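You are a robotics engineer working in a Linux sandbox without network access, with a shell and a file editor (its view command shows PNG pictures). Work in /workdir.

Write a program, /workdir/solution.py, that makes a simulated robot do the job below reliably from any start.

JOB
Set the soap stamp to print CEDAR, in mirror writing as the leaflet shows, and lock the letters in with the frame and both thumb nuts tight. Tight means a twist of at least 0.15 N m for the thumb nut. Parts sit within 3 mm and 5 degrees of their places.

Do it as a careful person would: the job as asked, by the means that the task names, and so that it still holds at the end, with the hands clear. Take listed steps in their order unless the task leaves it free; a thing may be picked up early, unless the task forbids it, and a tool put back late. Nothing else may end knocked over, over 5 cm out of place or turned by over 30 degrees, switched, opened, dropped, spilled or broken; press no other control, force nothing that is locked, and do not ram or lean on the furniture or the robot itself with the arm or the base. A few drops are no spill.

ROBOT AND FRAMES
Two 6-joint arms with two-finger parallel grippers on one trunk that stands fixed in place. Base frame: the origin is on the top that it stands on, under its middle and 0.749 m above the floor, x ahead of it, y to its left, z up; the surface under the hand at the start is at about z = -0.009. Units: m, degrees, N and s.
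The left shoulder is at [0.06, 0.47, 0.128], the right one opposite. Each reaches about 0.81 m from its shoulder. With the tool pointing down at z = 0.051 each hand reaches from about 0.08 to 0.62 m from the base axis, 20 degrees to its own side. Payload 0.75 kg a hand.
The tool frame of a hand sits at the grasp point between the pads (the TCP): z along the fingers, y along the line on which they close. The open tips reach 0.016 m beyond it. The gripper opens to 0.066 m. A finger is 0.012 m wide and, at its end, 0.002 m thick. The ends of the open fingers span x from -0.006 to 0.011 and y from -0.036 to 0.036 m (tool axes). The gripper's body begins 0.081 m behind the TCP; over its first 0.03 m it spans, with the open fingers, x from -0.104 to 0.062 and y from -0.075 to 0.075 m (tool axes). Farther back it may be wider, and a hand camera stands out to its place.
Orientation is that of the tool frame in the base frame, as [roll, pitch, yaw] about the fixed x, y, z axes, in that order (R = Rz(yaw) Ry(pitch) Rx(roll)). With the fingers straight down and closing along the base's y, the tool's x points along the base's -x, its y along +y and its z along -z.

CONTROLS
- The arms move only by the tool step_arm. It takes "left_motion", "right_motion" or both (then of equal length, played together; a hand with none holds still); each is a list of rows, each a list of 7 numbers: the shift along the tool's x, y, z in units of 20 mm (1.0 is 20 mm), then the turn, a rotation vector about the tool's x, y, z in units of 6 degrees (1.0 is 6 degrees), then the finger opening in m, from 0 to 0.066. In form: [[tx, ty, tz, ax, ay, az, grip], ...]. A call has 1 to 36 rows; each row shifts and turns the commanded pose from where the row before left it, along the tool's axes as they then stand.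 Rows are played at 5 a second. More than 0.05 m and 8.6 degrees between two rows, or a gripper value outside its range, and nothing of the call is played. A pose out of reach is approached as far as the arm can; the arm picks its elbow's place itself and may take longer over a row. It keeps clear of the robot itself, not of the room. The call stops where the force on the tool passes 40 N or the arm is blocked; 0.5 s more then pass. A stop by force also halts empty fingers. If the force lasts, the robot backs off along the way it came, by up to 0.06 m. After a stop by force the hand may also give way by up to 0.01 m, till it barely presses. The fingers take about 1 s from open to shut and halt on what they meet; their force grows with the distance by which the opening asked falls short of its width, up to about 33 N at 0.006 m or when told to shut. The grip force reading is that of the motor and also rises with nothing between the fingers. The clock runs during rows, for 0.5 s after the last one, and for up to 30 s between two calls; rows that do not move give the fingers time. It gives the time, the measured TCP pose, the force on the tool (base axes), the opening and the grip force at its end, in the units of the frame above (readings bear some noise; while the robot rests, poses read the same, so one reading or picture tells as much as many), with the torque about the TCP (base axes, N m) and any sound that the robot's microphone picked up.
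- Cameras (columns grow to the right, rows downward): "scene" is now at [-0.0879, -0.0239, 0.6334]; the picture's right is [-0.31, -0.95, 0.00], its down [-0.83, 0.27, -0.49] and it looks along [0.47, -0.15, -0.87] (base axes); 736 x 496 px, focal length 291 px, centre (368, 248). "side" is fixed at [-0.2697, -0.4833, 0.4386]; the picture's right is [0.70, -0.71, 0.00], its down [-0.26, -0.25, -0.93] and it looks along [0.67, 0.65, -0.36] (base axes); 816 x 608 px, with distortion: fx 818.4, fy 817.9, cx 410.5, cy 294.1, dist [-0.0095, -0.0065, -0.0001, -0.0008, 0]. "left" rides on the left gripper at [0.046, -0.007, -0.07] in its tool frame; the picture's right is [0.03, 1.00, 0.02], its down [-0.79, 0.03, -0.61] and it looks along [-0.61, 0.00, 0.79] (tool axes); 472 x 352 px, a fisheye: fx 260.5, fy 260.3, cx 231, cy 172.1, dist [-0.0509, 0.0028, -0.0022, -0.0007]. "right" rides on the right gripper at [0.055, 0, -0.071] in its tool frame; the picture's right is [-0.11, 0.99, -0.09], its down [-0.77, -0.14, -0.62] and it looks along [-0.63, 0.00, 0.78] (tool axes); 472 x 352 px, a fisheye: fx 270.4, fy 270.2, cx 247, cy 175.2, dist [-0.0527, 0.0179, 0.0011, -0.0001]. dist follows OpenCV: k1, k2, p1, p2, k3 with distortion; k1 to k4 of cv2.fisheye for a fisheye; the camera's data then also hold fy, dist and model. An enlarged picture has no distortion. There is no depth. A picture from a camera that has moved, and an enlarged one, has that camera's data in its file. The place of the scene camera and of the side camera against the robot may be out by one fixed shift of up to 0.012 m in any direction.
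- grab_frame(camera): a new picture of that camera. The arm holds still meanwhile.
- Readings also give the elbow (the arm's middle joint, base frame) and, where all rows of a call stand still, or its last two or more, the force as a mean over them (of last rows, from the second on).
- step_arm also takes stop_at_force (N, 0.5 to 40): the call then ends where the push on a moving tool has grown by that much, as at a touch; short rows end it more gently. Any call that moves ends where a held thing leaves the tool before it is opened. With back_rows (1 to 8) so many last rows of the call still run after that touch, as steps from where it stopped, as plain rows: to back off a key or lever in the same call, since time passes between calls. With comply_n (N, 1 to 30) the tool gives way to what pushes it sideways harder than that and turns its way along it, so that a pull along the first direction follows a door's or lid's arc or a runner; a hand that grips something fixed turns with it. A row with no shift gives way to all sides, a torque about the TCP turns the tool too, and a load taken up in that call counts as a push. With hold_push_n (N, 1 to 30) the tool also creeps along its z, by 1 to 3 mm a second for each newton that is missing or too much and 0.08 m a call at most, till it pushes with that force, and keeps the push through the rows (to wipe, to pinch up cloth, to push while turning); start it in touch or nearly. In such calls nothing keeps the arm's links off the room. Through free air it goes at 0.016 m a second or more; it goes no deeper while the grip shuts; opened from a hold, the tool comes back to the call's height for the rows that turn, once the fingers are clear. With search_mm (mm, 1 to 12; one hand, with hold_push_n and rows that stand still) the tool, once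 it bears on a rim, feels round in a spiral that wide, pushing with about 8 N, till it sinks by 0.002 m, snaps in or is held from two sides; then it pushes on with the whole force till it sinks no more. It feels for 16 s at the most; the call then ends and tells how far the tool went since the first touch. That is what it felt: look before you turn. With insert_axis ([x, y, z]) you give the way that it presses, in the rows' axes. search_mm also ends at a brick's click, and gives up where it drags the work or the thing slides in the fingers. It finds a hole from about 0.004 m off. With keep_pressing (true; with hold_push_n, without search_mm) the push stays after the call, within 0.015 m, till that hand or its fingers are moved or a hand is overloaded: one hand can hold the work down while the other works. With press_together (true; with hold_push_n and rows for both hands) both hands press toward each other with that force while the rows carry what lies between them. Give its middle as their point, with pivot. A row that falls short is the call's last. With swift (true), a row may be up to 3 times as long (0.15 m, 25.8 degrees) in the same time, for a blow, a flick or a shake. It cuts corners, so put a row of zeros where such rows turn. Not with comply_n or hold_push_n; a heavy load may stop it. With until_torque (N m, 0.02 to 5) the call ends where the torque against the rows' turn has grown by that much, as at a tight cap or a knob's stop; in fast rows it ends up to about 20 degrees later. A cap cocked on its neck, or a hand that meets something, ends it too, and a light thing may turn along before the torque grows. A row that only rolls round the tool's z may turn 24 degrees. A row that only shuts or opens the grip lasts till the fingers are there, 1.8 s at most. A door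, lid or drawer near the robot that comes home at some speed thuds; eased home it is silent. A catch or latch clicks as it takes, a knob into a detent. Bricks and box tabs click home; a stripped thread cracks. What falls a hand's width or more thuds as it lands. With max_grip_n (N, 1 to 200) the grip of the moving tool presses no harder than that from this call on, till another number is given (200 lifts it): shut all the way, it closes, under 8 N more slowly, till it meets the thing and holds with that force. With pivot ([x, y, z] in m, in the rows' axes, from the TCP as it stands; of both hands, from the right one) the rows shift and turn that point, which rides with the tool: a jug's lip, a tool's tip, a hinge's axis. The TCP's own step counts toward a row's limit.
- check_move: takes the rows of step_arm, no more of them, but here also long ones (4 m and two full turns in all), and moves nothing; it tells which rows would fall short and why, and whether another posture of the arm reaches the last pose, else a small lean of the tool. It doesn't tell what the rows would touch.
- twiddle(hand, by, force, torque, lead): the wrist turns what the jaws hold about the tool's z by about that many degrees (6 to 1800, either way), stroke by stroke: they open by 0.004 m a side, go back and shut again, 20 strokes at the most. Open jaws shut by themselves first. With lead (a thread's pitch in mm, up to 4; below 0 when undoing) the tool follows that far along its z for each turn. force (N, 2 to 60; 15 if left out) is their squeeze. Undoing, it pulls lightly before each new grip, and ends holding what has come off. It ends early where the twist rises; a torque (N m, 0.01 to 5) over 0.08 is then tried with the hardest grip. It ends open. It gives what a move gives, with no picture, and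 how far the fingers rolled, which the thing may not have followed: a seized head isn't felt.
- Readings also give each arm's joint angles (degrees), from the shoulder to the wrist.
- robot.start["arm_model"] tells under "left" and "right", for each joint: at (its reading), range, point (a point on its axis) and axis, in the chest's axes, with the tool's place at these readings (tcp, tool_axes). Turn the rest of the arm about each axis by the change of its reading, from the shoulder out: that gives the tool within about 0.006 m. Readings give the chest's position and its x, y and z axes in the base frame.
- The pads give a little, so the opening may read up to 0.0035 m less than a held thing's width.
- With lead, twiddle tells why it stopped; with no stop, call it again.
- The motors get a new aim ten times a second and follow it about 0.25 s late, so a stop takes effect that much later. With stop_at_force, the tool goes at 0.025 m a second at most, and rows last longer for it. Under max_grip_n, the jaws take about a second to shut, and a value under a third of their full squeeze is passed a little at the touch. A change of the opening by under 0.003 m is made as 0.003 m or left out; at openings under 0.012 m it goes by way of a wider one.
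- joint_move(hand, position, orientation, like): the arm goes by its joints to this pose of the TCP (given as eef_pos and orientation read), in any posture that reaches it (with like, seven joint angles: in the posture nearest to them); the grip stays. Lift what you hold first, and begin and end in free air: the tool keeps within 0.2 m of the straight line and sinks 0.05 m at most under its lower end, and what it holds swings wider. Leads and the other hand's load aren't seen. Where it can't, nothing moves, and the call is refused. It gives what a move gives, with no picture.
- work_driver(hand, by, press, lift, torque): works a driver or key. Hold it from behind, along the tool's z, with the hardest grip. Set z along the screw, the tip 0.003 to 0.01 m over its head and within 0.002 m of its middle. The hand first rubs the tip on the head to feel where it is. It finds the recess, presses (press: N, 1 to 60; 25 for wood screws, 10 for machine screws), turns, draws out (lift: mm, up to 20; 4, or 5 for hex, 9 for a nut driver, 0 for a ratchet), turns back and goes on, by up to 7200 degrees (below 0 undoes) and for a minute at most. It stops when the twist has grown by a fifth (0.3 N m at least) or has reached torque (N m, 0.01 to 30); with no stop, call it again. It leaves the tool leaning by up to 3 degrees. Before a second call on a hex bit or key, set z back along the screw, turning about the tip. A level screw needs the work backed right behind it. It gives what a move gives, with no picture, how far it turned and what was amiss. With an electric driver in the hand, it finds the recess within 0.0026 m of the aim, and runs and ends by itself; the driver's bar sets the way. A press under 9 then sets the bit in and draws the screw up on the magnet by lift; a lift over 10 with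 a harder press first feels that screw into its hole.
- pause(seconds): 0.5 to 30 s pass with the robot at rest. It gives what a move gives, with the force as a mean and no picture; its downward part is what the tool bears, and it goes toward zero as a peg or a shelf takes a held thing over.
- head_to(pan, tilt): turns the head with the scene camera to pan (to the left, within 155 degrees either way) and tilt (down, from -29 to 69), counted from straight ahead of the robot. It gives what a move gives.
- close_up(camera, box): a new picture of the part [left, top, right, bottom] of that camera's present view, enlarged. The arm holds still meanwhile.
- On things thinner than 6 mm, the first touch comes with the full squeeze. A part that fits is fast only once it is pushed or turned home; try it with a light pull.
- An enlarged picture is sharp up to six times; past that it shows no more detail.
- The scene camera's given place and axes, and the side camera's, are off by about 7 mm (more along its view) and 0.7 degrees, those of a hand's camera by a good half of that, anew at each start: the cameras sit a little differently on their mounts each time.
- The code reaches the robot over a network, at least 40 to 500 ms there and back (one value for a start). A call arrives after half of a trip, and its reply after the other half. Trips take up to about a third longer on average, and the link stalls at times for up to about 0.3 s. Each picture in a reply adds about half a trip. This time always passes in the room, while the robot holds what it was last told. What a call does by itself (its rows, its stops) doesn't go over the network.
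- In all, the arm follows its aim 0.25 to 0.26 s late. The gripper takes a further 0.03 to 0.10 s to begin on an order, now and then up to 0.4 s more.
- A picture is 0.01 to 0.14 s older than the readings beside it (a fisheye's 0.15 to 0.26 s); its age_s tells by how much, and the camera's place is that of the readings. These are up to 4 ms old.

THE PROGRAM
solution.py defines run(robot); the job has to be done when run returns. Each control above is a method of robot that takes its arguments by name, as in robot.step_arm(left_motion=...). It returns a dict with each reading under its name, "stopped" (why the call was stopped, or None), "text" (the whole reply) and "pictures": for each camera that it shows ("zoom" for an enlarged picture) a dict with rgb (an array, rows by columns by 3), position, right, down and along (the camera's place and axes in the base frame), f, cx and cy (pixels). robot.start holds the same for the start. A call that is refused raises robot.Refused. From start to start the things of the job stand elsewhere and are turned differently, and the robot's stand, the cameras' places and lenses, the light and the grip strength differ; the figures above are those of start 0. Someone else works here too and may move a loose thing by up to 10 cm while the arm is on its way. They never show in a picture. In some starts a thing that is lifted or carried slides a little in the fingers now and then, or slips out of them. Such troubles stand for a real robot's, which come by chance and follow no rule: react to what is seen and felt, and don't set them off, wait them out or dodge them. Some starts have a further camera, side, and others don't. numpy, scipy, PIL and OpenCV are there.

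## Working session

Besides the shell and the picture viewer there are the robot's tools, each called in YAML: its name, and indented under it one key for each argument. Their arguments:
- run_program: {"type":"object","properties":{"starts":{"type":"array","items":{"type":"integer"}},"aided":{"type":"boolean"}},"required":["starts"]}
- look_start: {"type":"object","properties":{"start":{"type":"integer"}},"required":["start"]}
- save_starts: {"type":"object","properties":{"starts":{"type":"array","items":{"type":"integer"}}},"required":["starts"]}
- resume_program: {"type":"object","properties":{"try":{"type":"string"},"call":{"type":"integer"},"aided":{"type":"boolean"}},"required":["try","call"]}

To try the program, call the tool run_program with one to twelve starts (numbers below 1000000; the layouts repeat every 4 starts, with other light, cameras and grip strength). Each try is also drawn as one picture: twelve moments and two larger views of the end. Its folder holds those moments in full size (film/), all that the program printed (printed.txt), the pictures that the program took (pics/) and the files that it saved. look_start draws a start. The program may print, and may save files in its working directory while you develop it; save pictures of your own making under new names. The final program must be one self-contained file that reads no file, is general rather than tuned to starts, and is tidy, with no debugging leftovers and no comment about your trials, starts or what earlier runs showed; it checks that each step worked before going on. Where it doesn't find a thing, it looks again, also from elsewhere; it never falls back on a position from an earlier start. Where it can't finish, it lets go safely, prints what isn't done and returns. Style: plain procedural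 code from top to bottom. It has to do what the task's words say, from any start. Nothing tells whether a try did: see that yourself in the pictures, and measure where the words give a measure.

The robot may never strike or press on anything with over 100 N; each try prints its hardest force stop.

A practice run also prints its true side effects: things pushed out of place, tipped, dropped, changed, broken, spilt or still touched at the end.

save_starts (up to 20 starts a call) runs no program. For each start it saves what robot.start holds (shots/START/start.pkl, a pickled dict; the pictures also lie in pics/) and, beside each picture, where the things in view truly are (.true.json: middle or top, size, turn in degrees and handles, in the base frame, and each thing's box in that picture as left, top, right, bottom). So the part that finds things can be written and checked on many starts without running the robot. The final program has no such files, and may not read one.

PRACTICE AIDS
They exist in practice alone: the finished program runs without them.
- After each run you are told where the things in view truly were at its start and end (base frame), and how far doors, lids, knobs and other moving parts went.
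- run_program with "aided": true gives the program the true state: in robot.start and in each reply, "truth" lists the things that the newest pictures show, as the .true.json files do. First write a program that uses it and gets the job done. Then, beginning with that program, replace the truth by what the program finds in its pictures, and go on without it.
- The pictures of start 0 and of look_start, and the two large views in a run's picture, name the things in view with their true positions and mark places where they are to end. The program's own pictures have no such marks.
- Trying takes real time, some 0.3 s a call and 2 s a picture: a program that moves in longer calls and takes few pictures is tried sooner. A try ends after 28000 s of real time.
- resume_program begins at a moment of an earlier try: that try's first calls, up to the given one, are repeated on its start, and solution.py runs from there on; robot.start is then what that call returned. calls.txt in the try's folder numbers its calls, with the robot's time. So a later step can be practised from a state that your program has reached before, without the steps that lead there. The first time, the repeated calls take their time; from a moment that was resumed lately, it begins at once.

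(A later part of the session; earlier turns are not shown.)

```bash
cd /workdir && ls && wc -l src/*.py
```

```text
dev
m.png
m2.png
pics
runs
shots
solution.py
src
src_021
src_023
src_024
src_025
start0
t1.py
  230 src/a_geo.py
  432 src/b_vis.py
  262 src/c_arm.py
  379 src/d_look.py
  169 src/e_plan.py
  406 src/f_job.py
 1878 total
```

```bash
cd /workdir && cat src/a*.py src/b*.py 2>/dev/null | head -700; ls src
```

```text
"""Set the soap stamp to CEDAR, put the keeper frame on and tighten both thumb nuts.

Lengths are in mm and angles in degrees. Poses are 4 x 4 matrices in the frame of the kit board (z = 0 on
its top). The parts are found by fitting their edges to pictures; the same fits calibrate the arms.
"""
import itertools

import cv2
import numpy as np
from numpy.linalg import inv, norm
from scipy.spatial import ConvexHull
from scipy.spatial.transform import Rotation

# Proportions of the kit, in units that are scaled to the kit at hand.
HOLDER_X, HOLDER_Y, HOLDER_FOOT, HOLDER_TOP = 70.0, 25.05, 1.9, 19.6
POCKET_X, POCKET_Y, POCKET_FLOOR = 41.9, 14.85, 11.2
STUD_X, STUD_R, STUD_TIP_R, STUD_TOP = 54.75, 3.53, 2.64, 32.35
BLOCK_X, BLOCK_Y, BLOCK_TOP, FOOT_Y, FOOT_TOP = 7.9, 9.76, 27.55, 13.43, 8.38
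LETTER_TOP, PEN_R = 29.9, 1.25
FRAME_X, FRAME_Y, FRAME_TOP, WINDOW_X, WINDOW_Y, HOLE_R = 68.1, 19.67, 5.05, 41.47, 10.77, 4.03
NUT_R, NUT_FACE_R, NUT_BORE_R, NUT_TOP = 12.0, 10.8, 3.7, 10.75
LETTERS = {
    "C": [[(-4.6, 4.4), (-2.05, 6.75), (1.15, 6.75), (3.6, 4.5), (4.5, 0), (3.6, -4.5), (1.15, -6.75),
           (-2.05, -6.75), (-4.6, -4.4)]],
    "E": [[(-4.4, 6.75), (4.5, 6.75), (4.5, -6.75), (-4.4, -6.75)], [(4.5, 0), (-2.55, 0)]],
    "D": [[(4.5, 6.75), (-1.55, 6.75), (-3.6, 4.6), (-4.45, 0), (-3.6, -4.6), (-1.55, -6.75), (4.5, -6.75),
           (4.5, 6.75)]],
    "A": [[(-4.95, -6.75), (0, 6.75), (4.95, -6.75)], [(-3.4, -2.6), (3.4, -2.6)]],
    "R": [[(4.5, -6.75), (4.5, 6.75), (-1.65, 6.75), (-3.45, 5.4), (-4, 3.1), (-3.45, 0.9), (-1.65, -0.45),
           (4.5, -0.45)], [(-0.3, -0.45), (-4.45, -6.75)]],
    "T": [[(-4.95, 6.75), (4.95, 6.75)], [(0, 6.75), (0, -6.75)]],
    "L": [[(4.5, 6.75), (4.5, -6.75), (-4.5, -6.75)]],
    "M": [[(-4.95, -6.75), (-4.95, 6.75), (0, -1.7), (4.95, 6.75), (4.95, -6.75)]],
}
WORD = "CEDAR"
NUTS = ("nut 1", "nut 2")
HANDS = ("left", "right")
STEPS = (*WORD, "frame", *NUTS)
LETTER_PITCH, FRAME_SEAT = 16.1, 20.4
STROKES = (54, 36)  # turns of a nut that keep the fingers off the letters, with the camera outside and inside
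TIGHT = 0.25  # N m as read at the wrist: what the job asks, the joint's friction and a margin
LEAN = 40.0  # the steepest lean of a hand that keeps its body off the board

# Where the left hand takes pictures, as its place against what it looks at and its heading.
KIT_VIEWS = (((40, 90, 160), 90), ((30, 190, 120), 100), ((10, 40, 130), 170), ((110, 80, 110), 30))
PART_VIEWS = (((0, 0, 90), 20), ((0, 0, 75), 100), ((0, 0, 90), 180))

# Ways to hold a part that lies astray: the turn that lays the line between the pads along y, a point on that
# line, half the width there, and how many mm the fingertips may reach past the point.
HOLDS = {
    "block": [((0, 0, 0), (0, 0, 19), BLOCK_Y, (5, 1, -2.5)), ((0, 0, 90), (0, 0, 16), BLOCK_X, (5, 0, -5))],
    "nut": [((0, 0, 0), (0, 0, NUT_TOP / 2), NUT_R, (3, 0)), ((90, 0, 0), (0, 0, NUT_TOP / 2), NUT_TOP / 2, (0, -5))],
    "frame": [((0, 0, 0), (0, (FRAME_Y + WINDOW_Y) / 2, FRAME_TOP / 2), (FRAME_Y - WINDOW_Y) / 2, (3, 1.5)),
              ((90, 0, 0), (0, (FRAME_Y + WINDOW_Y) / 2, FRAME_TOP / 2), FRAME_TOP / 2, (4, 1))],
}

# The arm: its six joints among the seven readings, their friction, and the fingertips in the tool's frame.
JOINTS = [0, 1, 3, 4, 5, 6]
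DROOP = np.array([0, 1.1, 0.5, 0, 0, 0])
BAND = np.array([0.14, 0.78, 0.38, 0.17, 0.28, 0.12])
SCATTER = np.array([0.05, 0.13, 0.17, 0.09, 0.17, 0.1])
TIP, PAD_X = 15.5, 3.0

shapes = {}
parts = {}
arms = {}
world = {}
random = np.random.default_rng(0)


# ---------------------------------------------------------------- poses

def pose(shift=(0, 0, 0), turn=(0, 0, 0)):
    out = np.eye(4)
    out[:3, :3] = cv2.Rodrigues(np.radians(np.array(turn, float)))[0]
    out[:3, 3] = shift
    return out


def up(height):
    return pose((0, 0, height))


def spin(angle):
    return pose(turn=(0, 0, angle))


def carry(frame, points):
    return points @ frame[:3, :3].T + frame[:3, 3]


def about(pivot, twist):
    """The motion that turns by twist[3:] about a point and shifts by twist[:3]."""
    return pose(pivot + twist[:3], twist[3:]) @ pose(-pivot)


def difference(goal, now):
    """Shift and rotation vector that lead from one pose to another."""
    turn = Rotation.from_matrix(goal[:3, :3] @ now[:3, :3].T).as_rotvec(degrees=True)
    return np.r_[goal[:3, 3] - now[:3, 3], turn]


def heading(frame):
    return np.degrees(np.arctan2(frame[1, 0], frame[0, 0]))


def tilt(frame):
    return np.degrees(np.arccos(np.clip(frame[2, 2], -1, 1)))


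def laid_flat(place, height):
    return pose((*place[:2, 3], height), (0, 0, heading(place)))


def sized(length):
    return np.array(length, float) * world["scale"]


def scaled(frame):
    return frame @ np.diag([world["scale"]] * 3 + [1])


# ---------------------------------------------------------------- shapes
# Edges are rows of point and direction; solids are convex, given by their corners.

def line(a, b, spacing=1.6):
    a, b = np.array(a, float), np.array(b, float)
    count = max(1, int(norm(b - a) / spacing) - 1)
    along = (np.arange(count)[:, None] + 1) / (count + 1)
    return [np.c_[a + along * (b - a), np.tile((b - a) / norm(b - a), (count, 1))]]


def rectangle(x, y, z, spacing=1.6):
    return [edge for s in (1, -1) for edge in line((-x, s * y, z), (x, s * y, z), spacing)
            + line((s * x, -y, z), (s * x, y, z), spacing)]


def uprights(x, y, low, high):
    return [line((a * x, b * y, low), (a * x, b * y, high))[0] for a in (1, -1) for b in (1, -1)]


def circle(x, radius, z, count):
    a = np.arange(count) * 2 * np.pi / count
    return [np.c_[x + radius * np.cos(a), radius * np.sin(a), z + 0 * a, -np.sin(a), np.cos(a), 0 * a]]


def box(xs, ys, zs):
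    return [np.array(list(itertools.product(xs, ys, zs)), float)]


def walls(x, y, inner_x, inner_y, zs):
    return [solid for s in (1, -1) for solid in box((s * inner_x, s * x), (-y, y), zs)
            + box((-x, x), (s * inner_y, s * y), zs)]


def drum(x, radius, low, high):
    return [np.concatenate(circle(x, radius, low, 16) + circle(x, radius, high, 16))[:, :3]]


def planes(corners):
    return np.unique(ConvexHull(corners).equations.round(5), axis=0)


def letter_outline(letter):
    """The rim of a raised letter; its outside lies to the right of each edge's direction."""
    strokes = [np.array(pair, float) for path in LETTERS[letter] for pair in zip(path, path[1:])]
    rim = []
    for a, b in strokes + [stroke[::-1] for stroke in strokes]:
        side = np.array([b[1] - a[1], a[0] - b[0]]) / norm(b - a) * PEN_R
        rim += line((*(a + side), LETTER_TOP), (*(b + side), LETTER_TOP), 1.0)
    rim = np.concatenate(rim)
    for a, b in strokes:
        share = np.clip((rim[:, :2] - a) @ (b - a) / norm(b - a) ** 2, 0, 1)
        rim = rim[norm(rim[:, :2] - a - share[:, None] * (b - a), axis=1) > PEN_R - 0.01]
    return rim


def add_shape(name, edges, solids, drums=(), rim=None):
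    solids = solids + [drum(*each)[0] for each in drums]
    shapes[name] = {"edges": np.concatenate(edges), "drums": drums, "rim": rim, "hulls": solids,
                    "corners": np.concatenate(solids), "solids": [planes(each) for each in solids]}


def kind(name):
    return "nut" if name in NUTS else "block" if name in LETTERS else name


def corners_of(name, place):
    return carry(scaled(place), shapes[name]["corners"])


def lowest(name, place):
    return corners_of(name, place)[:, 2].min()


def build_shapes():
    ends = (STUD_X, -STUD_X)
    add_shape("holder",
              rectangle(HOLDER_X, HOLDER_Y, HOLDER_TOP, 2) + rectangle(HOLDER_X, HOLDER_Y, HOLDER_FOOT, 6)
              + uprights(HOLDER_X, HOLDER_Y, HOLDER_FOOT, HOLDER_TOP) + rectangle(POCKET_X, POCKET_Y, HOLDER_TOP, 3)
              + [circle(x, STUD_TIP_R, STUD_TOP, 10)[0] for x in ends]
              + [circle(x, STUD_R, HOLDER_TOP, 12)[0] for x in ends],
              walls(HOLDER_X, HOLDER_Y, POCKET_X, POCKET_Y, (HOLDER_FOOT, HOLDER_TOP))
              + box((-HOLDER_X, HOLDER_X), (-HOLDER_Y, HOLDER_Y), (HOLDER_FOOT, POCKET_FLOOR)),
              [(x, STUD_R, HOLDER_TOP - 0.5, STUD_TOP - 1.2) for x in ends])
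    add_shape("frame",
              rectangle(FRAME_X, FRAME_Y, FRAME_TOP, 2) + rectangle(FRAME_X, FRAME_Y, 0, 4)
              + rectangle(WINDOW_X, WINDOW_Y, FRAME_TOP, 2) + rectangle(WINDOW_X, WINDOW_Y, 0, 4)
              + [circle(x, HOLE_R, FRAME_TOP, 24)[0] for x in ends],
              walls(FRAME_X, FRAME_Y, WINDOW_X, WINDOW_Y, (0, FRAME_TOP)))
    for name in NUTS:
        faces = [circle(0, radius, z, 28)[0] for radius in (NUT_FACE_R, NUT_BORE_R) for z in (0, NUT_TOP)]
        add_shape(name, faces + circle(0, NUT_R, 0.9, 40), drum(0, NUT_FACE_R, 0, NUT_TOP),
                  [(0, NUT_R, 0.9, NUT_TOP - 1)])
    for letter in LETTERS:
        add_shape(letter,
                  rectangle(BLOCK_X, BLOCK_Y, BLOCK_TOP) + uprights(BLOCK_X, BLOCK_Y, FOOT_TOP, BLOCK_TOP)
                  + rectangle(BLOCK_X, FOOT_Y, 0) + uprights(BLOCK_X, FOOT_Y, 0, FOOT_TOP)
                  + rectangle(BLOCK_X, FOOT_Y, FOOT_TOP)[::2]
                  + [line((a * BLOCK_X, b * BLOCK_Y, FOOT_TOP), (a * BLOCK_X, b * FOOT_Y, FOOT_TOP), 1)[0]
                     for a in (1, -1) for b in (1, -1)],
                  box((-BLOCK_X, BLOCK_X), (-FOOT_Y, FOOT_Y), (0, FOOT_TOP))
                  + box((-BLOCK_X, BLOCK_X), (-BLOCK_Y, BLOCK_Y), (0, BLOCK_TOP))
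                  + box((-5.8, 5.8), (-8, 8), (0, LETTER_TOP)), rim=letter_outline(letter))
    # A finger is in mm in the tool's frame, as it stands on the +y side with the gripper shut.
    add_shape("finger",
              line((8.32, -0.1, 15.56), (-1.48, -0.2, 15.31), 0.7) + line((-1.48, -0.2, 15.31), (-16.16, 3.92, -25))
              + line((8.26, 1.4, 15.87), (12.4, 10.69, -5), 1),
              [np.concatenate(box((-1.5, 8.3), (-0.2, 1.4), (15.8,)) + box((-18, 17.5), (4.4, 22), (-30,))),
               np.concatenate(box((-16, 16), (4, 19), (-22,)) + box((-24, 27), (6, 45), (-38, -60)))])


# ---------------------------------------------------------------- fitting shapes to pictures
# A camera is a dict with its pose, its enlarged pictures and the fingers that stand before it.

def stated_pose(picture):
    out = pose(np.array(picture["position"]) * 1000)
    out[:3, :3] = Rotation.from_matrix(np.array([picture[k] for k in ("right", "down", "along")]).T).as_matrix()
    return out


def prepare(picture):
    """A picture with its exposure evened out, its grain measured and its lens data."""
    rgb = np.sqrt(picture["rgb"].astype(np.float32) + 8)
    mix = np.array([[0.577, 0.577, 0.577], [1.06, -1.06, 0], [0.61, 0.61, -1.22]], np.float32)
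    image = cv2.GaussianBlur(rgb @ mix.T * np.float32(200 / np.median(rgb)), (0, 0), 0.8)
    grain = np.median(norm(cv2.blur(image[:, 2:] - image[:, :-2], (1, 5)), axis=2)) / 2
    return {"rgb": picture["rgb"], "image": image, "grain": max(0.5, grain), "f": picture["f"], "maps": {},
            "centre": np.array([picture["cx"], picture["cy"]]) - 0.5, "size": np.array(image.shape[1::-1])}


def pixels(view, points):
    return points[..., :2] / np.maximum(points[..., 2:], 1) * view["f"] + view["centre"]


def normals(view, to_camera, edges):
    here = pixels(view, carry(to_camera, edges[:, :3]))
    step = pixels(view, carry(to_camera, edges[:, :3] + 0.1 * edges[:, 3:])) - here
    return here, np.c_[step[:, 1], -step[:, 0]] / (norm(step, axis=1)[:, None] + 1e-9)


def hidden(points, eye, frame, solids):
    """Which of the points lie behind these solids, as seen from the eye."""
    points, eye = carry(inv(frame), points), carry(inv(frame), eye)
    out = np.zeros(len(points), bool)
    for solid in solids:
        rate = (eye - points) @ solid[:, :3].T
        cut = -(points @ solid[:, :3].T + solid[:, 3] + 0.1) / np.where(abs(rate) < 1e-9, 1e-9, rate)
        out |= np.where(rate < 0, cut, 0).max(1, initial=0) < np.where(rate < 0, 1, cut).min(1, initial=1)
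    return out


def moved_edges(motion, edges):
    return np.c_[carry(motion, edges[:, :3]), edges[:, 3:] @ motion[:3, :3].T]


def finger_frames(tool, gap):
    return [tool @ np.diag([1, side, 1, 1]) @ pose((0, gap / 2, 0)) for side in (1, -1)]


def visible_edges(camera, name, place):
    """The edges of a part at this place that the camera can see."""
    shape, frame, eye = shapes[name], scaled(place), camera["pose"][:3, 3]
    local = carry(inv(frame), eye)
    edges = [shape["edges"]]
    for x, radius, low, high in shape["drums"]:
        half = np.arccos(min(1, radius / np.hypot(local[0] - x, local[1])))
        for a in np.arctan2(local[1], local[0] - x) + np.array([half, -half]):
            foot = (x + radius * np.cos(a), radius * np.sin(a))
            edges += line((*foot, low), (*foot, high), 1.2)
    edges = moved_edges(frame, np.concatenate(edges))
    edges = edges[~hidden(edges[:, :3], eye, frame, shape["solids"])]
    if shape["rim"] is not None and local[2] - LETTER_TOP > 0.6 * norm(local[:2]):
        rim = shape["rim"]
        rays = (local - rim[:, :3]) / (local[2] - LETTER_TOP)
        edges = np.r_[edges, moved_edges(frame, rim[rays[:, 0] * rim[:, 4] - rays[:, 1] * rim[:, 3] < 0.08])]
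    seen = np.zeros(len(edges), bool)
    for view in camera["views"]:
        seen |= inside(view, pixels(view, carry(inv(camera["pose"]), edges[:, :3])))
    edges = edges[seen]
    for other, there in parts.items():
        if other != name and len(edges):
            edges = edges[~hidden(edges[:, :3], eye, scaled(there), shapes[other]["solids"])]
    for finger in camera["fingers"]:
        padded = [solid - [0, 0, 0, 0.7] for solid in shapes["finger"]["solids"]]
        edges = edges[~hidden(edges[:, :3], eye, camera["pose"] @ finger, padded)]
    return edges


def inside(view, spots):
    return (spots > 4).all(-1) & (spots < view["size"] - 5).all(-1)


def edge_maps(view, blur):
    """For eight directions, how clearly an edge runs that way near each pixel."""
    if blur not in view["maps"]:
        smooth = cv2.GaussianBlur(view["image"], (0, 0), 0.8)
        dx, dy = cv2.Sobel(smooth, -1, 1, 0) / 8, cv2.Sobel(smooth, -1, 0, 1) / 8
        xx, yy, xy = (dx * dx).sum(2), (dy * dy).sum(2), (dx * dy).sum(2)
        total = xx + yy + (1.5 + 2 * view["grain"]) ** 2
        maps = []
        for a in np.arange(8) * np.pi / 4:
            match = ((xx - yy) * np.cos(a) + 2 * xy * np.sin(a)) / total
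            maps.append(cv2.GaussianBlur(np.maximum(match, 0.3 * match).astype(np.float32), (0, 0), blur))
        view["maps"][blur] = np.pad(np.array(maps)[:, 1:-1, 1:-1], ((0, 0), (1, 1), (1, 1)))
    return view["maps"][blur]


def search(camera, edges, pivot, spread, tries=1500):
    """The motion of these edges that best lays them on the pictures, by a narrowing random search."""
    edges = edges[random.permutation(len(edges))[:300]]
    to_camera, spread = inv(camera["pose"]), np.array(spread, float)
    best = np.zeros((1, 6))
    for width, blur in ((1, 3.5), (0.4, 3.5), (0.25, 3.5), (0.15, 1.5), (0.08, 1.5), (0.04, 1.5)):
< truncated lines 335-383 >
...s, 2)
    return float(np.mean((abs(offset) < 1.2) * (clear > 0.2))) if len(offset) >= 15 else 0.0


def twist_rates(points, rate, pivot):
    return np.c_[rate, np.radians(np.cross(points - pivot, rate))]


def robust_step(rates, offset, clear, so_far, reach):
    """Least squares that discounts stray edges; the unknowns are in units of their expected spread."""
    step = np.zeros(rates.shape[1])
    for width in (0.6, 0.4, 0.25, 0.25, 0.25):
        weight = clear / (1 + ((offset - rates @ step) / max(0.7, width * reach)) ** 2) ** 2
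        step = np.linalg.solve(rates.T @ (rates * weight[:, None]) + np.eye(len(step)),
                               rates.T @ (weight * offset) - so_far)
    return step


def align(camera, edges, pivot, spread, reaches=(5, 4, 3, 2, 2)):
    """The small motion that lays these edges exactly on the pictures."""
    motion, so_far = np.eye(4), np.zeros(6)
    for reach in reaches:
        points, rate, offset, clear = measure(camera, moved_edges(motion, edges), reach)
        step = robust_step(twist_rates(points, rate, pivot) * spread, offset, clear, so_far, reach)
        so_far += step
        motion = about(pivot, step * spread) @ motion
    return motion


def fit_part(camera, name, place, spread, pivot=None, tries=500):
    """Where a part is, starting from a guess, and how well the pictures confirm it."""
    pivot = place[:3, 3] if pivot is None else pivot
    edges = visible_edges(camera, name, place)
    if len(edges) < 15:
        return place, 0.0
    if tries:
        place = search(camera, edges, pivot, spread, tries) @ place
    for reaches in ((5, 4, 3), (3, 2, 2)):
        place = align(camera, visible_edges(camera, name, place), pivot, spread, reaches) @ place
    return place, support(camera, visible_edges(camera, name, place))


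def all_edges(camera, names):
    return np.concatenate([np.zeros((0, 6))] + [visible_edges(camera, name, parts[name]) for name in names])


def fit_camera(camera, names, pivot, spread, tries=0):
    """Correct a camera's pose from the parts that it sees; tells how well the pictures confirm it."""
    if tries:
        camera["pose"] = inv(search(camera, all_edges(camera, names), pivot, spread, tries)) @ camera["pose"]
    for reaches in ((6, 5, 4), (3, 2, 2)):
        edges = all_edges(camera, names)
        camera["pose"] = inv(align(camera, edges, pivot, spread, reaches)) @ camera["pose"]
    return support(camera, edges)


def fit_together(camera, spreads, own_spread, reaches):
    """Fit a camera's pose together with the places of parts, each of which may be off by about its spread."""
    names, centre = list(spreads), parts["holder"][:3, 3].copy()
    spread = np.array([own_spread, *spreads.values()], float)
    so_far = np.zeros(spread.size)
    for reach in reaches:
        rows = []
        for k, name in enumerate(names, 1):
            points, rate, offset, clear = measure(camera, visible_edges(camera, name, parts[name]), reach)
            rates = np.zeros((len(points), spread.size))
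            rates[:, :6] = -twist_rates(points, rate, centre)
            rates[:, 6 * k:6 * k + 6] = twist_rates(points, rate, parts[name][:3, 3])
            rows.append(np.c_[rates * spread.ravel(), offset, clear])
        rows = np.concatenate(rows)
        step = robust_step(rows[:, :-2], rows[:, -2], rows[:, -1], so_far, reach)
        so_far += step
        twists = step.reshape(-1, 6) * spread
        camera["pose"] = about(centre, twists[0]) @ camera["pose"]
        for name, twist in zip(names, twists[1:]):
            parts[name] = about(parts[name][:3, 3], twist) @ parts[name]


# ---------------------------------------------------------------- finding parts anywhere on the table

def tones(rgb):
    mix = np.array([[0.33, 0.33, 0.33], [1.2, -1.2, 0], [0.4, 0.4, -0.8]], np.float32)
    return np.log(rgb.astype(np.float32) + 15) @ mix.T


def plan_view(camera, view, height, cell):
    """A picture redrawn as from above for things at one height, and the place of each of its cells."""
    eye = camera["pose"][:3, 3]
    rays = np.c_[(box((0, 1), (0, 1), (0,))[0][:, :2] * view["size"] - view["centre"]) / view["f"], np.ones(4)]
    rays = rays @ camera["pose"][:3, :3].T
    corners = eye[:2] + rays[:, :2] * (height - eye[2]) / np.minimum(rays[:, 2:], -0.3)
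    low, high = corners.min(0), corners.max(0)
    xs, ys = np.meshgrid(np.arange(low[0], high[0], cell), np.arange(low[1], high[1], cell))
    grid = np.dstack([xs, ys, np.full_like(xs, height)])
    spots = pixels(view, carry(inv(camera["pose"]), grid)).astype(np.float32)
    blur = max(0.5, 0.4 * cell * view["f"] / norm(grid.mean((0, 1)) - eye))
    smooth = cv2.GaussianBlur(tones(view["rgb"]), (0, 0), blur)
    return cv2.remap(smooth, spots, None, cv2.INTER_LINEAR, borderMode=cv2.BORDER_REPLICATE), grid, inside(view, spots)


def sketch(name, angle, cell, slant=np.zeros(2)):
    """A part's look from above at this heading, less its mean, and the weight of each cell (in kit units)."""
    board, black, steel, red, cream = (85, 115, 110), (48, 50, 52), (140, 143, 142), (180, 62, 42), (185, 175, 115)
    radius = 12 if name in LETTERS else 22 if name in NUTS else 95
    cells = 2 * int(radius / cell) + 1
    canvas = np.zeros((4 * cells, 4 * cells, 4), np.uint8)

    def paint(outline, colour, depth=0.0, width=0.0):
        outline = np.array(outline, float)[:, :2] @ spin(angle)[:2, :2].T
        spots = ((np.r_[outline, outline + slant * depth] * 4 / cell + 2 * cells - 0.5) * 16).astype(np.int32)
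        if width:
            cv2.polylines(canvas, [spots[:len(outline)]], False, (*colour, 255), int(width * 4 / cell), shift=4)
        else:
            cv2.fillConvexPoly(canvas, cv2.convexHull(spots), (*colour, 255), shift=4)

    def oblong(x, y):
        return box((-x, x), (-y, y), (0,))[0]

    if name in LETTERS:
        paint(oblong(BLOCK_X - 0.3, BLOCK_Y - 0.3), black)
        for path in LETTERS[name]:
            paint(path, cream, width=2.1 * PEN_R)
    elif name in NUTS:
        paint(circle(0, NUT_R + 3, 0, 24)[0], board, NUT_TOP)
        paint(circle(0, NUT_R, 0, 24)[0], red, NUT_TOP)
        paint(circle(0, NUT_BORE_R, 0, 12)[0], (60, 25, 18))
    elif name == "holder":
        paint(oblong(HOLDER_X + 9, HOLDER_Y + 9), board, HOLDER_TOP)
        paint(oblong(HOLDER_X, HOLDER_Y), black, HOLDER_TOP)
        for x in (STUD_X, -STUD_X):
            paint(circle(x, STUD_R, 0, 12)[0], steel, HOLDER_TOP - STUD_TOP)
    else:
        paint(oblong(FRAME_X + 6, FRAME_Y + 6), (65, 90, 86), FRAME_TOP)
        for bar in walls(FRAME_X, FRAME_Y, WINDOW_X, WINDOW_Y, (0,)):
            paint(bar, steel, FRAME_TOP / 2)
        for x in (STUD_X, -STUD_X):
            paint(circle(x, HOLE_R, 0, 12)[0], black)
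    area = canvas[..., 3:].astype(np.float32) / 255
    small = cv2.resize(np.dstack([tones(canvas[..., :3]) * area, area]), (cells, cells), interpolation=cv2.INTER_AREA)
    drawing, weight = small[..., :3] / np.maximum(small[..., 3:], 1e-3), small[..., 3:] / small[..., 3].sum()
    return drawing - (drawing * weight).sum((0, 1)), weight


def likeness(plan, drawing, weight):
    """Normalised correlation of a sketch with every spot of a plan view."""
    energy = (drawing ** 2 * weight).sum()
    match = sum(cv2.filter2D(plan[..., k], -1, (drawing * weight)[..., k]) for k in range(3))
    variance = cv2.filter2D((plan ** 2).sum(2), -1, weight) - (cv2.filter2D(plan, -1, weight) ** 2).sum(2)
    return match / np.sqrt(energy * (np.maximum(variance, 0) + 0.1 * energy))


def first(row):
    return row[0]


def best_apart(found, count, apart=12):
    """The best of these (likeness, place, ...) finds, without those that repeat a better one's place."""
    kept = []
    for find in sorted(found, key=first, reverse=True):
        if len(kept) < count and all(norm((find[1] - other[1])[:3, 3]) > sized(apart) for other in kept):
            kept.append(find)
    return kept


def read_letters(camera, floor):
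    """Likeness, place and letter of each block that stands face up at this height."""
    kinds = list(itertools.product(LETTERS, range(0, 360, 10)))
    drawings, weights = map(np.array, zip(*[sketch(letter, angle, 1.0) for letter, angle in kinds]))
    energy = (drawings ** 2 * weights).sum((1, 2, 3))
    drawings = (drawings * weights).transpose(0, 3, 1, 2).reshape(len(kinds), -1)
    weights, found = weights[:36].reshape(36, -1), []
    for view in camera["views"]:
        plan, grid, valid = plan_view(camera, view, floor + sized(LETTER_TOP - 0.7), sized(1))
        fine = plan[..., 0] - cv2.GaussianBlur(plan[..., 0], (0, 0), 2)
        detail = cv2.GaussianBlur(fine ** 2, (0, 0), 5) * valid
        peaks = np.argwhere((detail == cv2.dilate(detail, np.ones((11, 11)))) & (detail > 0))
        plan, grid = (np.pad(layer, ((24, 24), (24, 24), (0, 0)), "edge") for layer in (plan, grid))
        for i, j in peaks[np.argsort(-detail[tuple(peaks.T)])[:120]]:
            windows = np.lib.stride_tricks.sliding_window_view(plan[i:i + 49, j:j + 49], (25, 25), (0, 1))
            windows = windows.reshape(625, 3, 625)
            variance = (windows ** 2).sum(1) @ weights.T - ((windows @ weights.T) ** 2).sum(1)
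            scores = windows.reshape(625, -1) @ drawings.T / np.sqrt(
                energy * (np.tile(np.maximum(variance, 0), len(LETTERS)) + 0.1 * energy))
            spot, best = np.unravel_index(scores.argmax(), scores.shape)
            x, y, _ = grid[i + 12 + spot // 25, j + 12 + spot % 25]
            found.append((scores[spot, best], pose((x, y, floor), (0, 0, kinds[best][1])), kinds[best][0]))
    return best_apart(found, 40)


def candidates(camera, name, floor=0.0, count=4):
    """The likeliest places of a part that stands upright at this height, with their likeness."""
    if name in LETTERS:
        if ("letters", floor) not in camera:
            camera["letters", floor] = read_letters(camera, floor)
        return [(score, place) for score, place, letter in camera["letters", floor] if letter == name][:count]
    if name in NUTS:
        top, cell, angles = NUT_TOP, 2.0, [0]
    else:
        top, cell, angles = HOLDER_TOP if name == "holder" else FRAME_TOP, 3.5, range(-180, 0, 5)
    found = []
    for view in camera["views"]:
        plan, grid, valid = plan_view(camera, view, floor + sized(top), sized(cell))
        ray = camera["pose"][:3, 3] - grid[valid].mean(0)
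        scores = np.array([likeness(plan, *sketch(name, a, cell, ray[:2] / ray[2])) for a in angles])
        best = scores.max(0) * valid
        for i, j in np.argwhere((best == cv2.dilate(best, np.ones((13, 13)))) & (best > 0.35)):
            found.append((best[i, j], pose((*grid[i, j, :2], floor), (0, 0, angles[scores[:, i, j].argmax()]))))
    return best_apart(found, count)


def colour_clue(view, name):
    """For each pixel, from 1 where it has the colour of this part to -1; the green board is the yardstick."""
    logs = cv2.GaussianBlur(np.log(view["rgb"].astype(np.float32) + 15), (0, 0), 1)
    shades = np.dstack([logs.mean(2), logs[..., 0] - logs[..., 1], logs[..., 1] - logs[..., 2]])
    board = np.median(shades[shades[..., 1] <= np.percentile(shades[..., 1], 15)], axis=0)
    light, red, yellow = cv2.split(shades - np.clip(board, (0, -0.4, -0.1), (9, -0.05, 0.2)))
    margins = {"block": [yellow - 0.3, 0.5 - red + yellow / 4], "nut": [red - yellow / 4 - 0.5],
               "frame": [light - 0.05, 2 * red - 0.18, 0.7 - 2 * red, 0.2 - 2 * yellow]}
    return np.clip(10 * np.min(margins[kind(name)], axis=0), -1, 1)


def silhouette(view, to_camera, name):
    mask = np.zeros(view["size"][::-1], np.uint8)
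    for hull in shapes[name]["hulls"]:
        spots = np.clip(pixels(view, carry(to_camera, hull)), -5000, 5000)
        cv2.fillConvexPoly(mask, cv2.convexHull((spots * 16).astype(np.int32)), 1, shift=4)
    return mask.view(bool)


def fresh_clue(camera, view, name):
    """The colour clue, less what the known parts and the fingers account for."""
    clue = colour_clue(view, name)
    for other, place in parts.items():
        covered = silhouette(view, inv(camera["pose"]) @ scaled(place), other)
        clue[covered] = np.clip(clue[covered], -0.3, 0.1 if kind(other) == kind(name) else 1)
    for finger in camera["fingers"]:
        clue[silhouette(view, finger, "finger")] = 0
    return clue


def colour_patches(camera, name):
    """Places of the largest fresh patches of a part's colour, with the share of its size that they fill."""
    found, reach = [], 14 if name == "frame" else 4
    for view in camera["views"]:
        _, grid, valid = plan_view(camera, view, 15, sized(2))
        spots = pixels(view, carry(inv(camera["pose"]), grid)).astype(np.float32)
        plan = cv2.remap(np.maximum(fresh_clue(camera, view, name), 0), spots, None, cv2.INTER_LINEAR,
                         borderMode=cv2.BORDER_REPLICATE)
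        share = (cv2.GaussianBlur(plan, (0, 0), reach) - 1.5 * cv2.GaussianBlur(plan, (0, 0), 3 * reach)) * valid
        peaks = (share == cv2.dilate(share, np.ones((21, 21)))) & (share > 0.08)
        found += [(score, pose(point)) for score, point in zip(share[peaks], grid[peaks])]
    return best_apart(found, 30)


def outline_fits(cameras, name, middle):
    """Poses near a point, any way up, in which a part's outline covers its colour in all these pictures."""
    corners, crops = sized(shapes[name]["corners"]), []
    centre = corners.mean(0)
    for camera in cameras:
        view, to_camera = camera["views"][0], inv(camera["pose"])
        local = carry(to_camera, middle)
        zoom = 60 * local[2] / view["f"] / (norm(corners - centre, axis=1).max() + 35)
        shift = 60 - zoom * pixels(view, local)
        clue = cv2.GaussianBlur(fresh_clue(camera, view, name), (0, 0), 1 / zoom)
        crops.append({"clue": cv2.warpAffine(clue, np.c_[zoom * np.eye(2), shift], (120, 120)), "size": (120, 120),
                      "f": zoom * view["f"], "centre": zoom * view["centre"] + shift, "to camera": to_camera})

    def rated(place):
        cover = sum(crop["clue"][silhouette(crop, crop["to camera"] @ scaled(place), name)].sum() for crop in crops)
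        return cover, place

    fits = [rated(pose(middle + random.normal(size=3) * 8, turn) @ pose(-centre))
            for turn in Rotation.from_quat(random.normal(size=(80, 4))).as_rotvec(degrees=True)]
    for stride, keep in ((6, 60), (4, 40), (2, 20), (1, 12)):
        for k, _ in itertools.product(range(len(fits)), range(70)):
            twist = random.normal(size=6) * random.random(6) * stride * (1, 1, 1, 6, 6, 6)
            trial = rated(about(carry(fits[k][1], centre), twist) @ fits[k][1])
            fits[k] = max(fits[k], trial, key=first)
        fits = sorted(fits, key=first)[-keep:]
    return [(cover / max(fits[-1][0], 1), place) for cover, place in fits]
a_geo.py
b_vis.py
c_arm.py
d_look.py
e_plan.py
f_job.py
```

```bash
cd /workdir && cat src/c_arm.py
```

```text
# ---------------------------------------------------------------- arm model and its calibration
# world["errors"] holds the board's pose (6) and size (1) against the robot, then for each arm its joint
# offsets (6), its sag (2) and its camera's seat (6). A Kalman filter refines them with every picture.

class Setback(Exception):
    """A step did not work out; the scene has to be looked at again."""


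def forward(arm, joints):
    """The tool's pose at these joint readings, and its rates per degree of each joint."""
    frame, axes, points = np.eye(4), [], []
    for axis, point, angle in zip(arm["axes"], arm["points"], joints - arm["at"]):
        axes.append(frame[:3, :3] @ axis)
        points.append(carry(frame, point))
        frame = frame @ about(point, np.r_[0, 0, 0, axis * angle])
    frame = frame @ arm["tool"]
    return frame, np.c_[np.radians(np.cross(axes, frame[:3, 3] - points)), axes].T


def true_tool(arm, joints, errors=None):
    """Where the tool really is over the board at these joint readings."""
    errors = world["errors"] if errors is None else errors
    own = errors[arm["errors"]]
    sag = own[6:8] * (np.sin(np.radians([joints[1], joints[1] + joints[2]])) - [0.5, 1])
    frame = pose(errors[:3], errors[3:6]) @ forward(arm, joints + own[:6] + np.r_[0, sag, 0, 0, 0])[0]
    frame[:3, 3] += errors[6] / 100 * (frame[:3, 3] - world["eye"])
    return frame


def camera_seat(arm, errors=None):
    errors = world["errors"] if errors is None else errors
    return about(np.array([PAD_X, 0, TIP]), errors[arm["errors"]][8:]) @ arm["seat"]


def solve_joints(arm, goal, joints, reached):
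    for _ in range(25):
        miss = difference(goal, reached(joints))
        if abs(miss).max() < 0.002:
            return joints
        rates = forward(arm, joints)[1]
        step = np.linalg.solve(rates.T @ rates + 1e-4 * np.eye(6), rates.T @ miss)
        joints = joints + step * min(1, 25 / abs(step).max())
    return None


def joints_for(arm, goal):
    """The joint readings that put the tool at this pose, or None where that is out of easy reach."""
    out = goal[:2, 3] - arm["points"][0, :2]
    swing = np.degrees(np.arctan2(out[1], out[0]))
    wrist = (swing - heading(goal)) % 360 - 180
    seed = np.array([swing * arm["axes"][0, 2], 20, 80, 0, 80, wrist * arm["axes"][0, 2]])
    joints = solve_joints(arm, goal, seed, lambda q: arm["trim"] @ true_tool(arm, q))
    if joints is None:
        return None
    joints[5] = (joints[5] + 180) % 360 - 180
    fits = (joints > arm["range"][:, 0] + 2).all() and (joints < arm["range"][:, 1] - 2).all()
    return joints if fits and joints[2] > 20 else None


def learn(arm, seen):
    """Refine the calibration with the pose at which a hand's camera was seen to be."""
    def camera_at(errors):
        return true_tool(arm, arm["joints"], errors) @ camera_seat(arm, errors) @ inv(arm["seat"])

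    prior, doubt = world["errors"], world["doubt"]
    drift = np.zeros(len(prior))
    drift[arm["errors"]][:6] = 0.02
    doubt = doubt + np.diag(drift ** 2)
    errors = prior
    for _ in range(2):
        expected = camera_at(errors)
        rates = np.array([difference(camera_at(errors + 0.01 * unit), expected) / 0.01
                          for unit in np.eye(len(prior))]).T
        gain = doubt @ rates.T @ inv(rates @ doubt @ rates.T + np.diag([0.45] * 3 + [0.2] * 3) ** 2)
        errors = prior + gain @ (difference(seen @ inv(arm["seat"]), expected) + rates @ (errors - prior))
    world["errors"], world["doubt"] = errors, doubt - gain @ rates @ doubt


def set_up_arms(robot):
    start = robot.start
    chest = pose(np.array(start["chest position"]) * 1000)
    chest[:3, :3] = Rotation.from_matrix(np.array(start["chest axes"]).T).as_matrix()
    for k, hand in enumerate(HANDS):
        model = start["arm_model"][hand]
        axes = np.array(model["axis"])[JOINTS] @ chest[:3, :3].T
        tool = pose(np.array(model["tcp"]) * 1000)
        tool[:3, :3] = Rotation.from_matrix(np.array(model["tool_axes"]).T).as_matrix()
        arms[hand] = {"hand": hand, "side": 1 - 2 * k, "axes": axes / norm(axes, axis=1)[:, None],
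                      "points": carry(chest, np.array(model["point"])[JOINTS] * 1000), "tool": chest @ tool,
                      "at": np.array(model["at"])[JOINTS], "range": np.array(model["range"])[JOINTS],
                      "errors": slice(7 + 14 * k, 21 + 14 * k), "opening": 50.0, "held": None, "parked": False,
                      "grip": np.eye(4), "trim": np.eye(4), "lens": start["pictures"][hand]}
    take_readings(start)
    forget_calibration(robot)


def forget_calibration(robot):
    for hand, arm in arms.items():
        arm["seat"] = inv(read_pose(robot.start, hand)) @ stated_pose(arm["lens"])
    spread = [10, 10, 10, 0.1, 0.1, 1, 3] + 2 * [1.5, 1, 1, 3.5, 3, 3.5, 0.4, 0.5, 0.25, 0.25, 0.25, 0.3, 0.3, 0.3]
    world.update(errors=np.zeros(len(spread)), doubt=np.diag(np.array(spread) ** 2), eye=np.zeros(3))


# ---------------------------------------------------------------- moving
# A joint rests at its aim plus its droop, give or take its friction band. Goals are poses for arm["grip"],
# the frame of the part that the hand holds or is about to take.

def read_pose(reply, hand):
    out = pose(np.array(reply[hand + "_eef_pos"]) * 1000)
    out[:3, :3] = Rotation.from_euler("xyz", reply[hand + "_orientation"], degrees=True).as_matrix()
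    return out


def take_readings(reply):
    for hand, arm in arms.items():
        joints = np.array(reply[hand + "_joint angles"])[JOINTS]
        frame, rates = forward(arm, joints)
        miss = difference(read_pose(reply, hand), frame)
        arm["joints"] = joints + np.linalg.solve(rates.T @ rates + 9 * np.eye(6), rates.T @ miss)
        arm["gap"] = reply[hand + "_finger_gap"] * 1000
    return reply


def tool_now(arm, turn=0.0):
    return arm["trim"] @ true_tool(arm, arm["joints"] + turn)


def grip_now(arm, turn=0.0):
    return tool_now(arm, turn) @ arm["grip"]


def grip_rates(arm):
    return np.array([difference(grip_now(arm, 0.1 * unit), grip_now(arm)) / 0.1 for unit in np.eye(6)]).T


def lose(name, how):
    """Strike a part from the map, so that it is sought anew."""
    parts.pop(name, None)
    raise Setback(f"{name} {how}")


def check_held(arm, stopped=""):
    if arm["held"] and (arm["gap"] < 0.4 * arm["width"] or "left the tool" in stopped):
        arm["held"] = None
        lose(arm["part"], "slipped out of the fingers")


def play(robot, arm, aims, rest=1, pace=25.0, **options):
    """Lead the commanded joints through these aims, with the tool going straight from each to the next."""
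    rows, last = [], forward(arm, arm["aim"])[0]
    for aim in aims:
        start, final = last, forward(arm, aim)[0]
        turn = aim - arm["aim"]
        swept = abs(turn[[0, 3, 5]]).sum() + abs(turn[[1, 2, 4]].sum())
        count = int(max(norm(final[:3, 3] - start[:3, 3]) / pace, swept / 8)) + 1
        for share in np.arange(1, count + 1) / count:
            frame = forward(arm, arm["aim"] + share * turn)[0]
            frame[:3, 3] = start[:3, 3] + share * (final[:3, 3] - start[:3, 3])
            step = difference(inv(last) @ frame, np.eye(4))
            rows.append([*(step[:3] / 20).tolist(), *(step[3:] / 6).tolist(), arm["opening"] / 1000])
            last = frame
        arm["aim"] = aim
    rows += [[0.0] * 6 + [arm["opening"] / 1000]] * rest
    arm["parked"] = False
    for k in range(0, len(rows), 36):
        reply = take_readings(robot.step_arm(**{arm["hand"] + "_motion": rows[k:k + 36]}, **options))
        if reply["stopped"]:
            arm["aim"], arm["droop"] = arm["joints"], DROOP
            check_held(arm, reply["stopped"])
            raise Setback(f"the {arm['hand']} arm was stopped: {reply['stopped']}")
    check_held(arm)
    return reply


def turn_joints(robot, arm, turn, run_up=False, **how):
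    """Turn each joint by so much. With run_up, wrist joints back off first where a turn is too short to start."""
    before, way = arm["joints"], np.sign(turn)
    backs = run_up & (abs(turn) < 0.4) & (np.arange(6) > 2)
    wind_up = before - arm["droop"] + way * np.where(backs, -BAND - 0.4, BAND)
    play(robot, arm, [wind_up, before - arm["droop"] + way * BAND + turn], **how)
    moved = arm["joints"] - before
    stuck = way * (moved * way < 0.04) * ~backs
    way = np.where(way == 0, np.sign(moved) * (abs(moved) > 0.15), way)
    surprise = arm["joints"] - arm["aim"] + way * BAND - arm["droop"]
    change = np.clip(0.55 * surprise - 0.6 * stuck * SCATTER, -0.35, 0.35)
    arm["droop"] = np.clip(arm["droop"] + change, DROOP - 1.5, DROOP + 1.5)


def move(robot, arm, goal, **how):
    joints = joints_for(arm, goal @ inv(arm["grip"]))
    if joints is None:
        raise Setback(f"a pose is out of the {arm['hand']} arm's reach")
    turn_joints(robot, arm, joints - arm["joints"], **how)


def settle(robot, arm, goal, slack, height=0.0, run_up=True, tries=14):
    """Nudge the fewest joints till the shoulder alone could lower the grip by height into the goal.

    slack is the allowed miss along and about the goal's level axes. Tells the miss as a share of it. Where a
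    joint does not follow, something is in the way, and the arm eases off."""
    droop = arm["droop"]
    for left in range(tries, -1, -1):
        rates, weights = grip_rates(arm), np.eye(6)
        weights[[0, 1, 3, 4], 2] = -rates[[0, 1, 3, 4], 1] / rates[2, 1]
        weights = np.kron(np.eye(2), spin(heading(goal))[:3, :3].T) @ weights / np.array(slack)[:, None]
        miss = weights @ difference(goal, grip_now(arm)) + [0, 0, height / slack[2], 0, 0, 0]
        hindered = (abs(arm["droop"] - droop) > 0.25 + 5 * SCATTER).any()
        if hindered:
            arm["droop"] = droop
            play(robot, arm, [arm["joints"] - droop])
        if hindered or abs(miss).max() < (1 if left > 4 else 1.4) or not left:
            return abs(miss).max()
        choices = []
        for used in list(itertools.product((0, 1), repeat=6))[1:]:
            effect = weights @ rates * used
            turn = np.linalg.solve(effect.T @ effect + 0.02 * np.eye(6), effect.T @ miss) * used
            rest = miss - effect @ turn
            choices.append((6 * (rest ** 4).sum() + 0.2 * ((effect * SCATTER) ** 2).sum() + 0.1 * sum(used), turn))
        turn_joints(robot, arm, min(choices, key=first)[1], run_up, pace=6.0)


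def heave(robot, arm, height):
    """Raise or lower the grip by the shoulder alone, which leaves the other joints at rest."""
    turn_joints(robot, arm, np.eye(6)[1] * height / grip_rates(arm)[2, 1], pace=4.0)


def sink(robot, arm, level):
    """Lower the grip gently to this height; tells how far above it the grip stays."""
    droop = arm["droop"]
    for _ in range(3):
        if grip_now(arm)[2, 3] > level + 0.6:
            heave(robot, arm, level - 0.3 - grip_now(arm)[2, 3])
    arm["droop"] = droop
    return grip_now(arm)[2, 3] - level


def set_fingers(robot, arm, opening, **options):
    arm["opening"] = float(np.clip(opening, 0, 66))
    play(robot, arm, [], rest=4, **options)


def pointing_down(position, angle):
    """The tool's pose with the fingers down and its x axis, the camera's side, at this heading."""
    return pose(position, (0, 0, angle)) @ pose(turn=(180, 0, 0))


def go_by_joints(robot, arm, joints):
    """Go to these joint readings; this also sets the commanded pose anew."""
    arm["aim"], arm["droop"] = joints - DROOP, DROOP
    goal = forward(arm, arm["aim"])[0]
    take_readings(robot.joint_move(hand=arm["hand"], position=(goal[:3, 3] / 1000).tolist(),
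                                   orientation=Rotation.from_matrix(goal[:3, :3]).as_euler("xyz", True).tolist(),
                                   like=np.insert(arm["aim"], 2, 0).tolist()))


def park(robot, arm):
    """Take the arm beside its own base, out of the way and out of the pictures."""
    if not arm["parked"]:
        go_by_joints(robot, arm, np.array([17.0, -29, 121, 0, 88, 17]))
        arm.update(parked=True, trim=np.eye(4))
```

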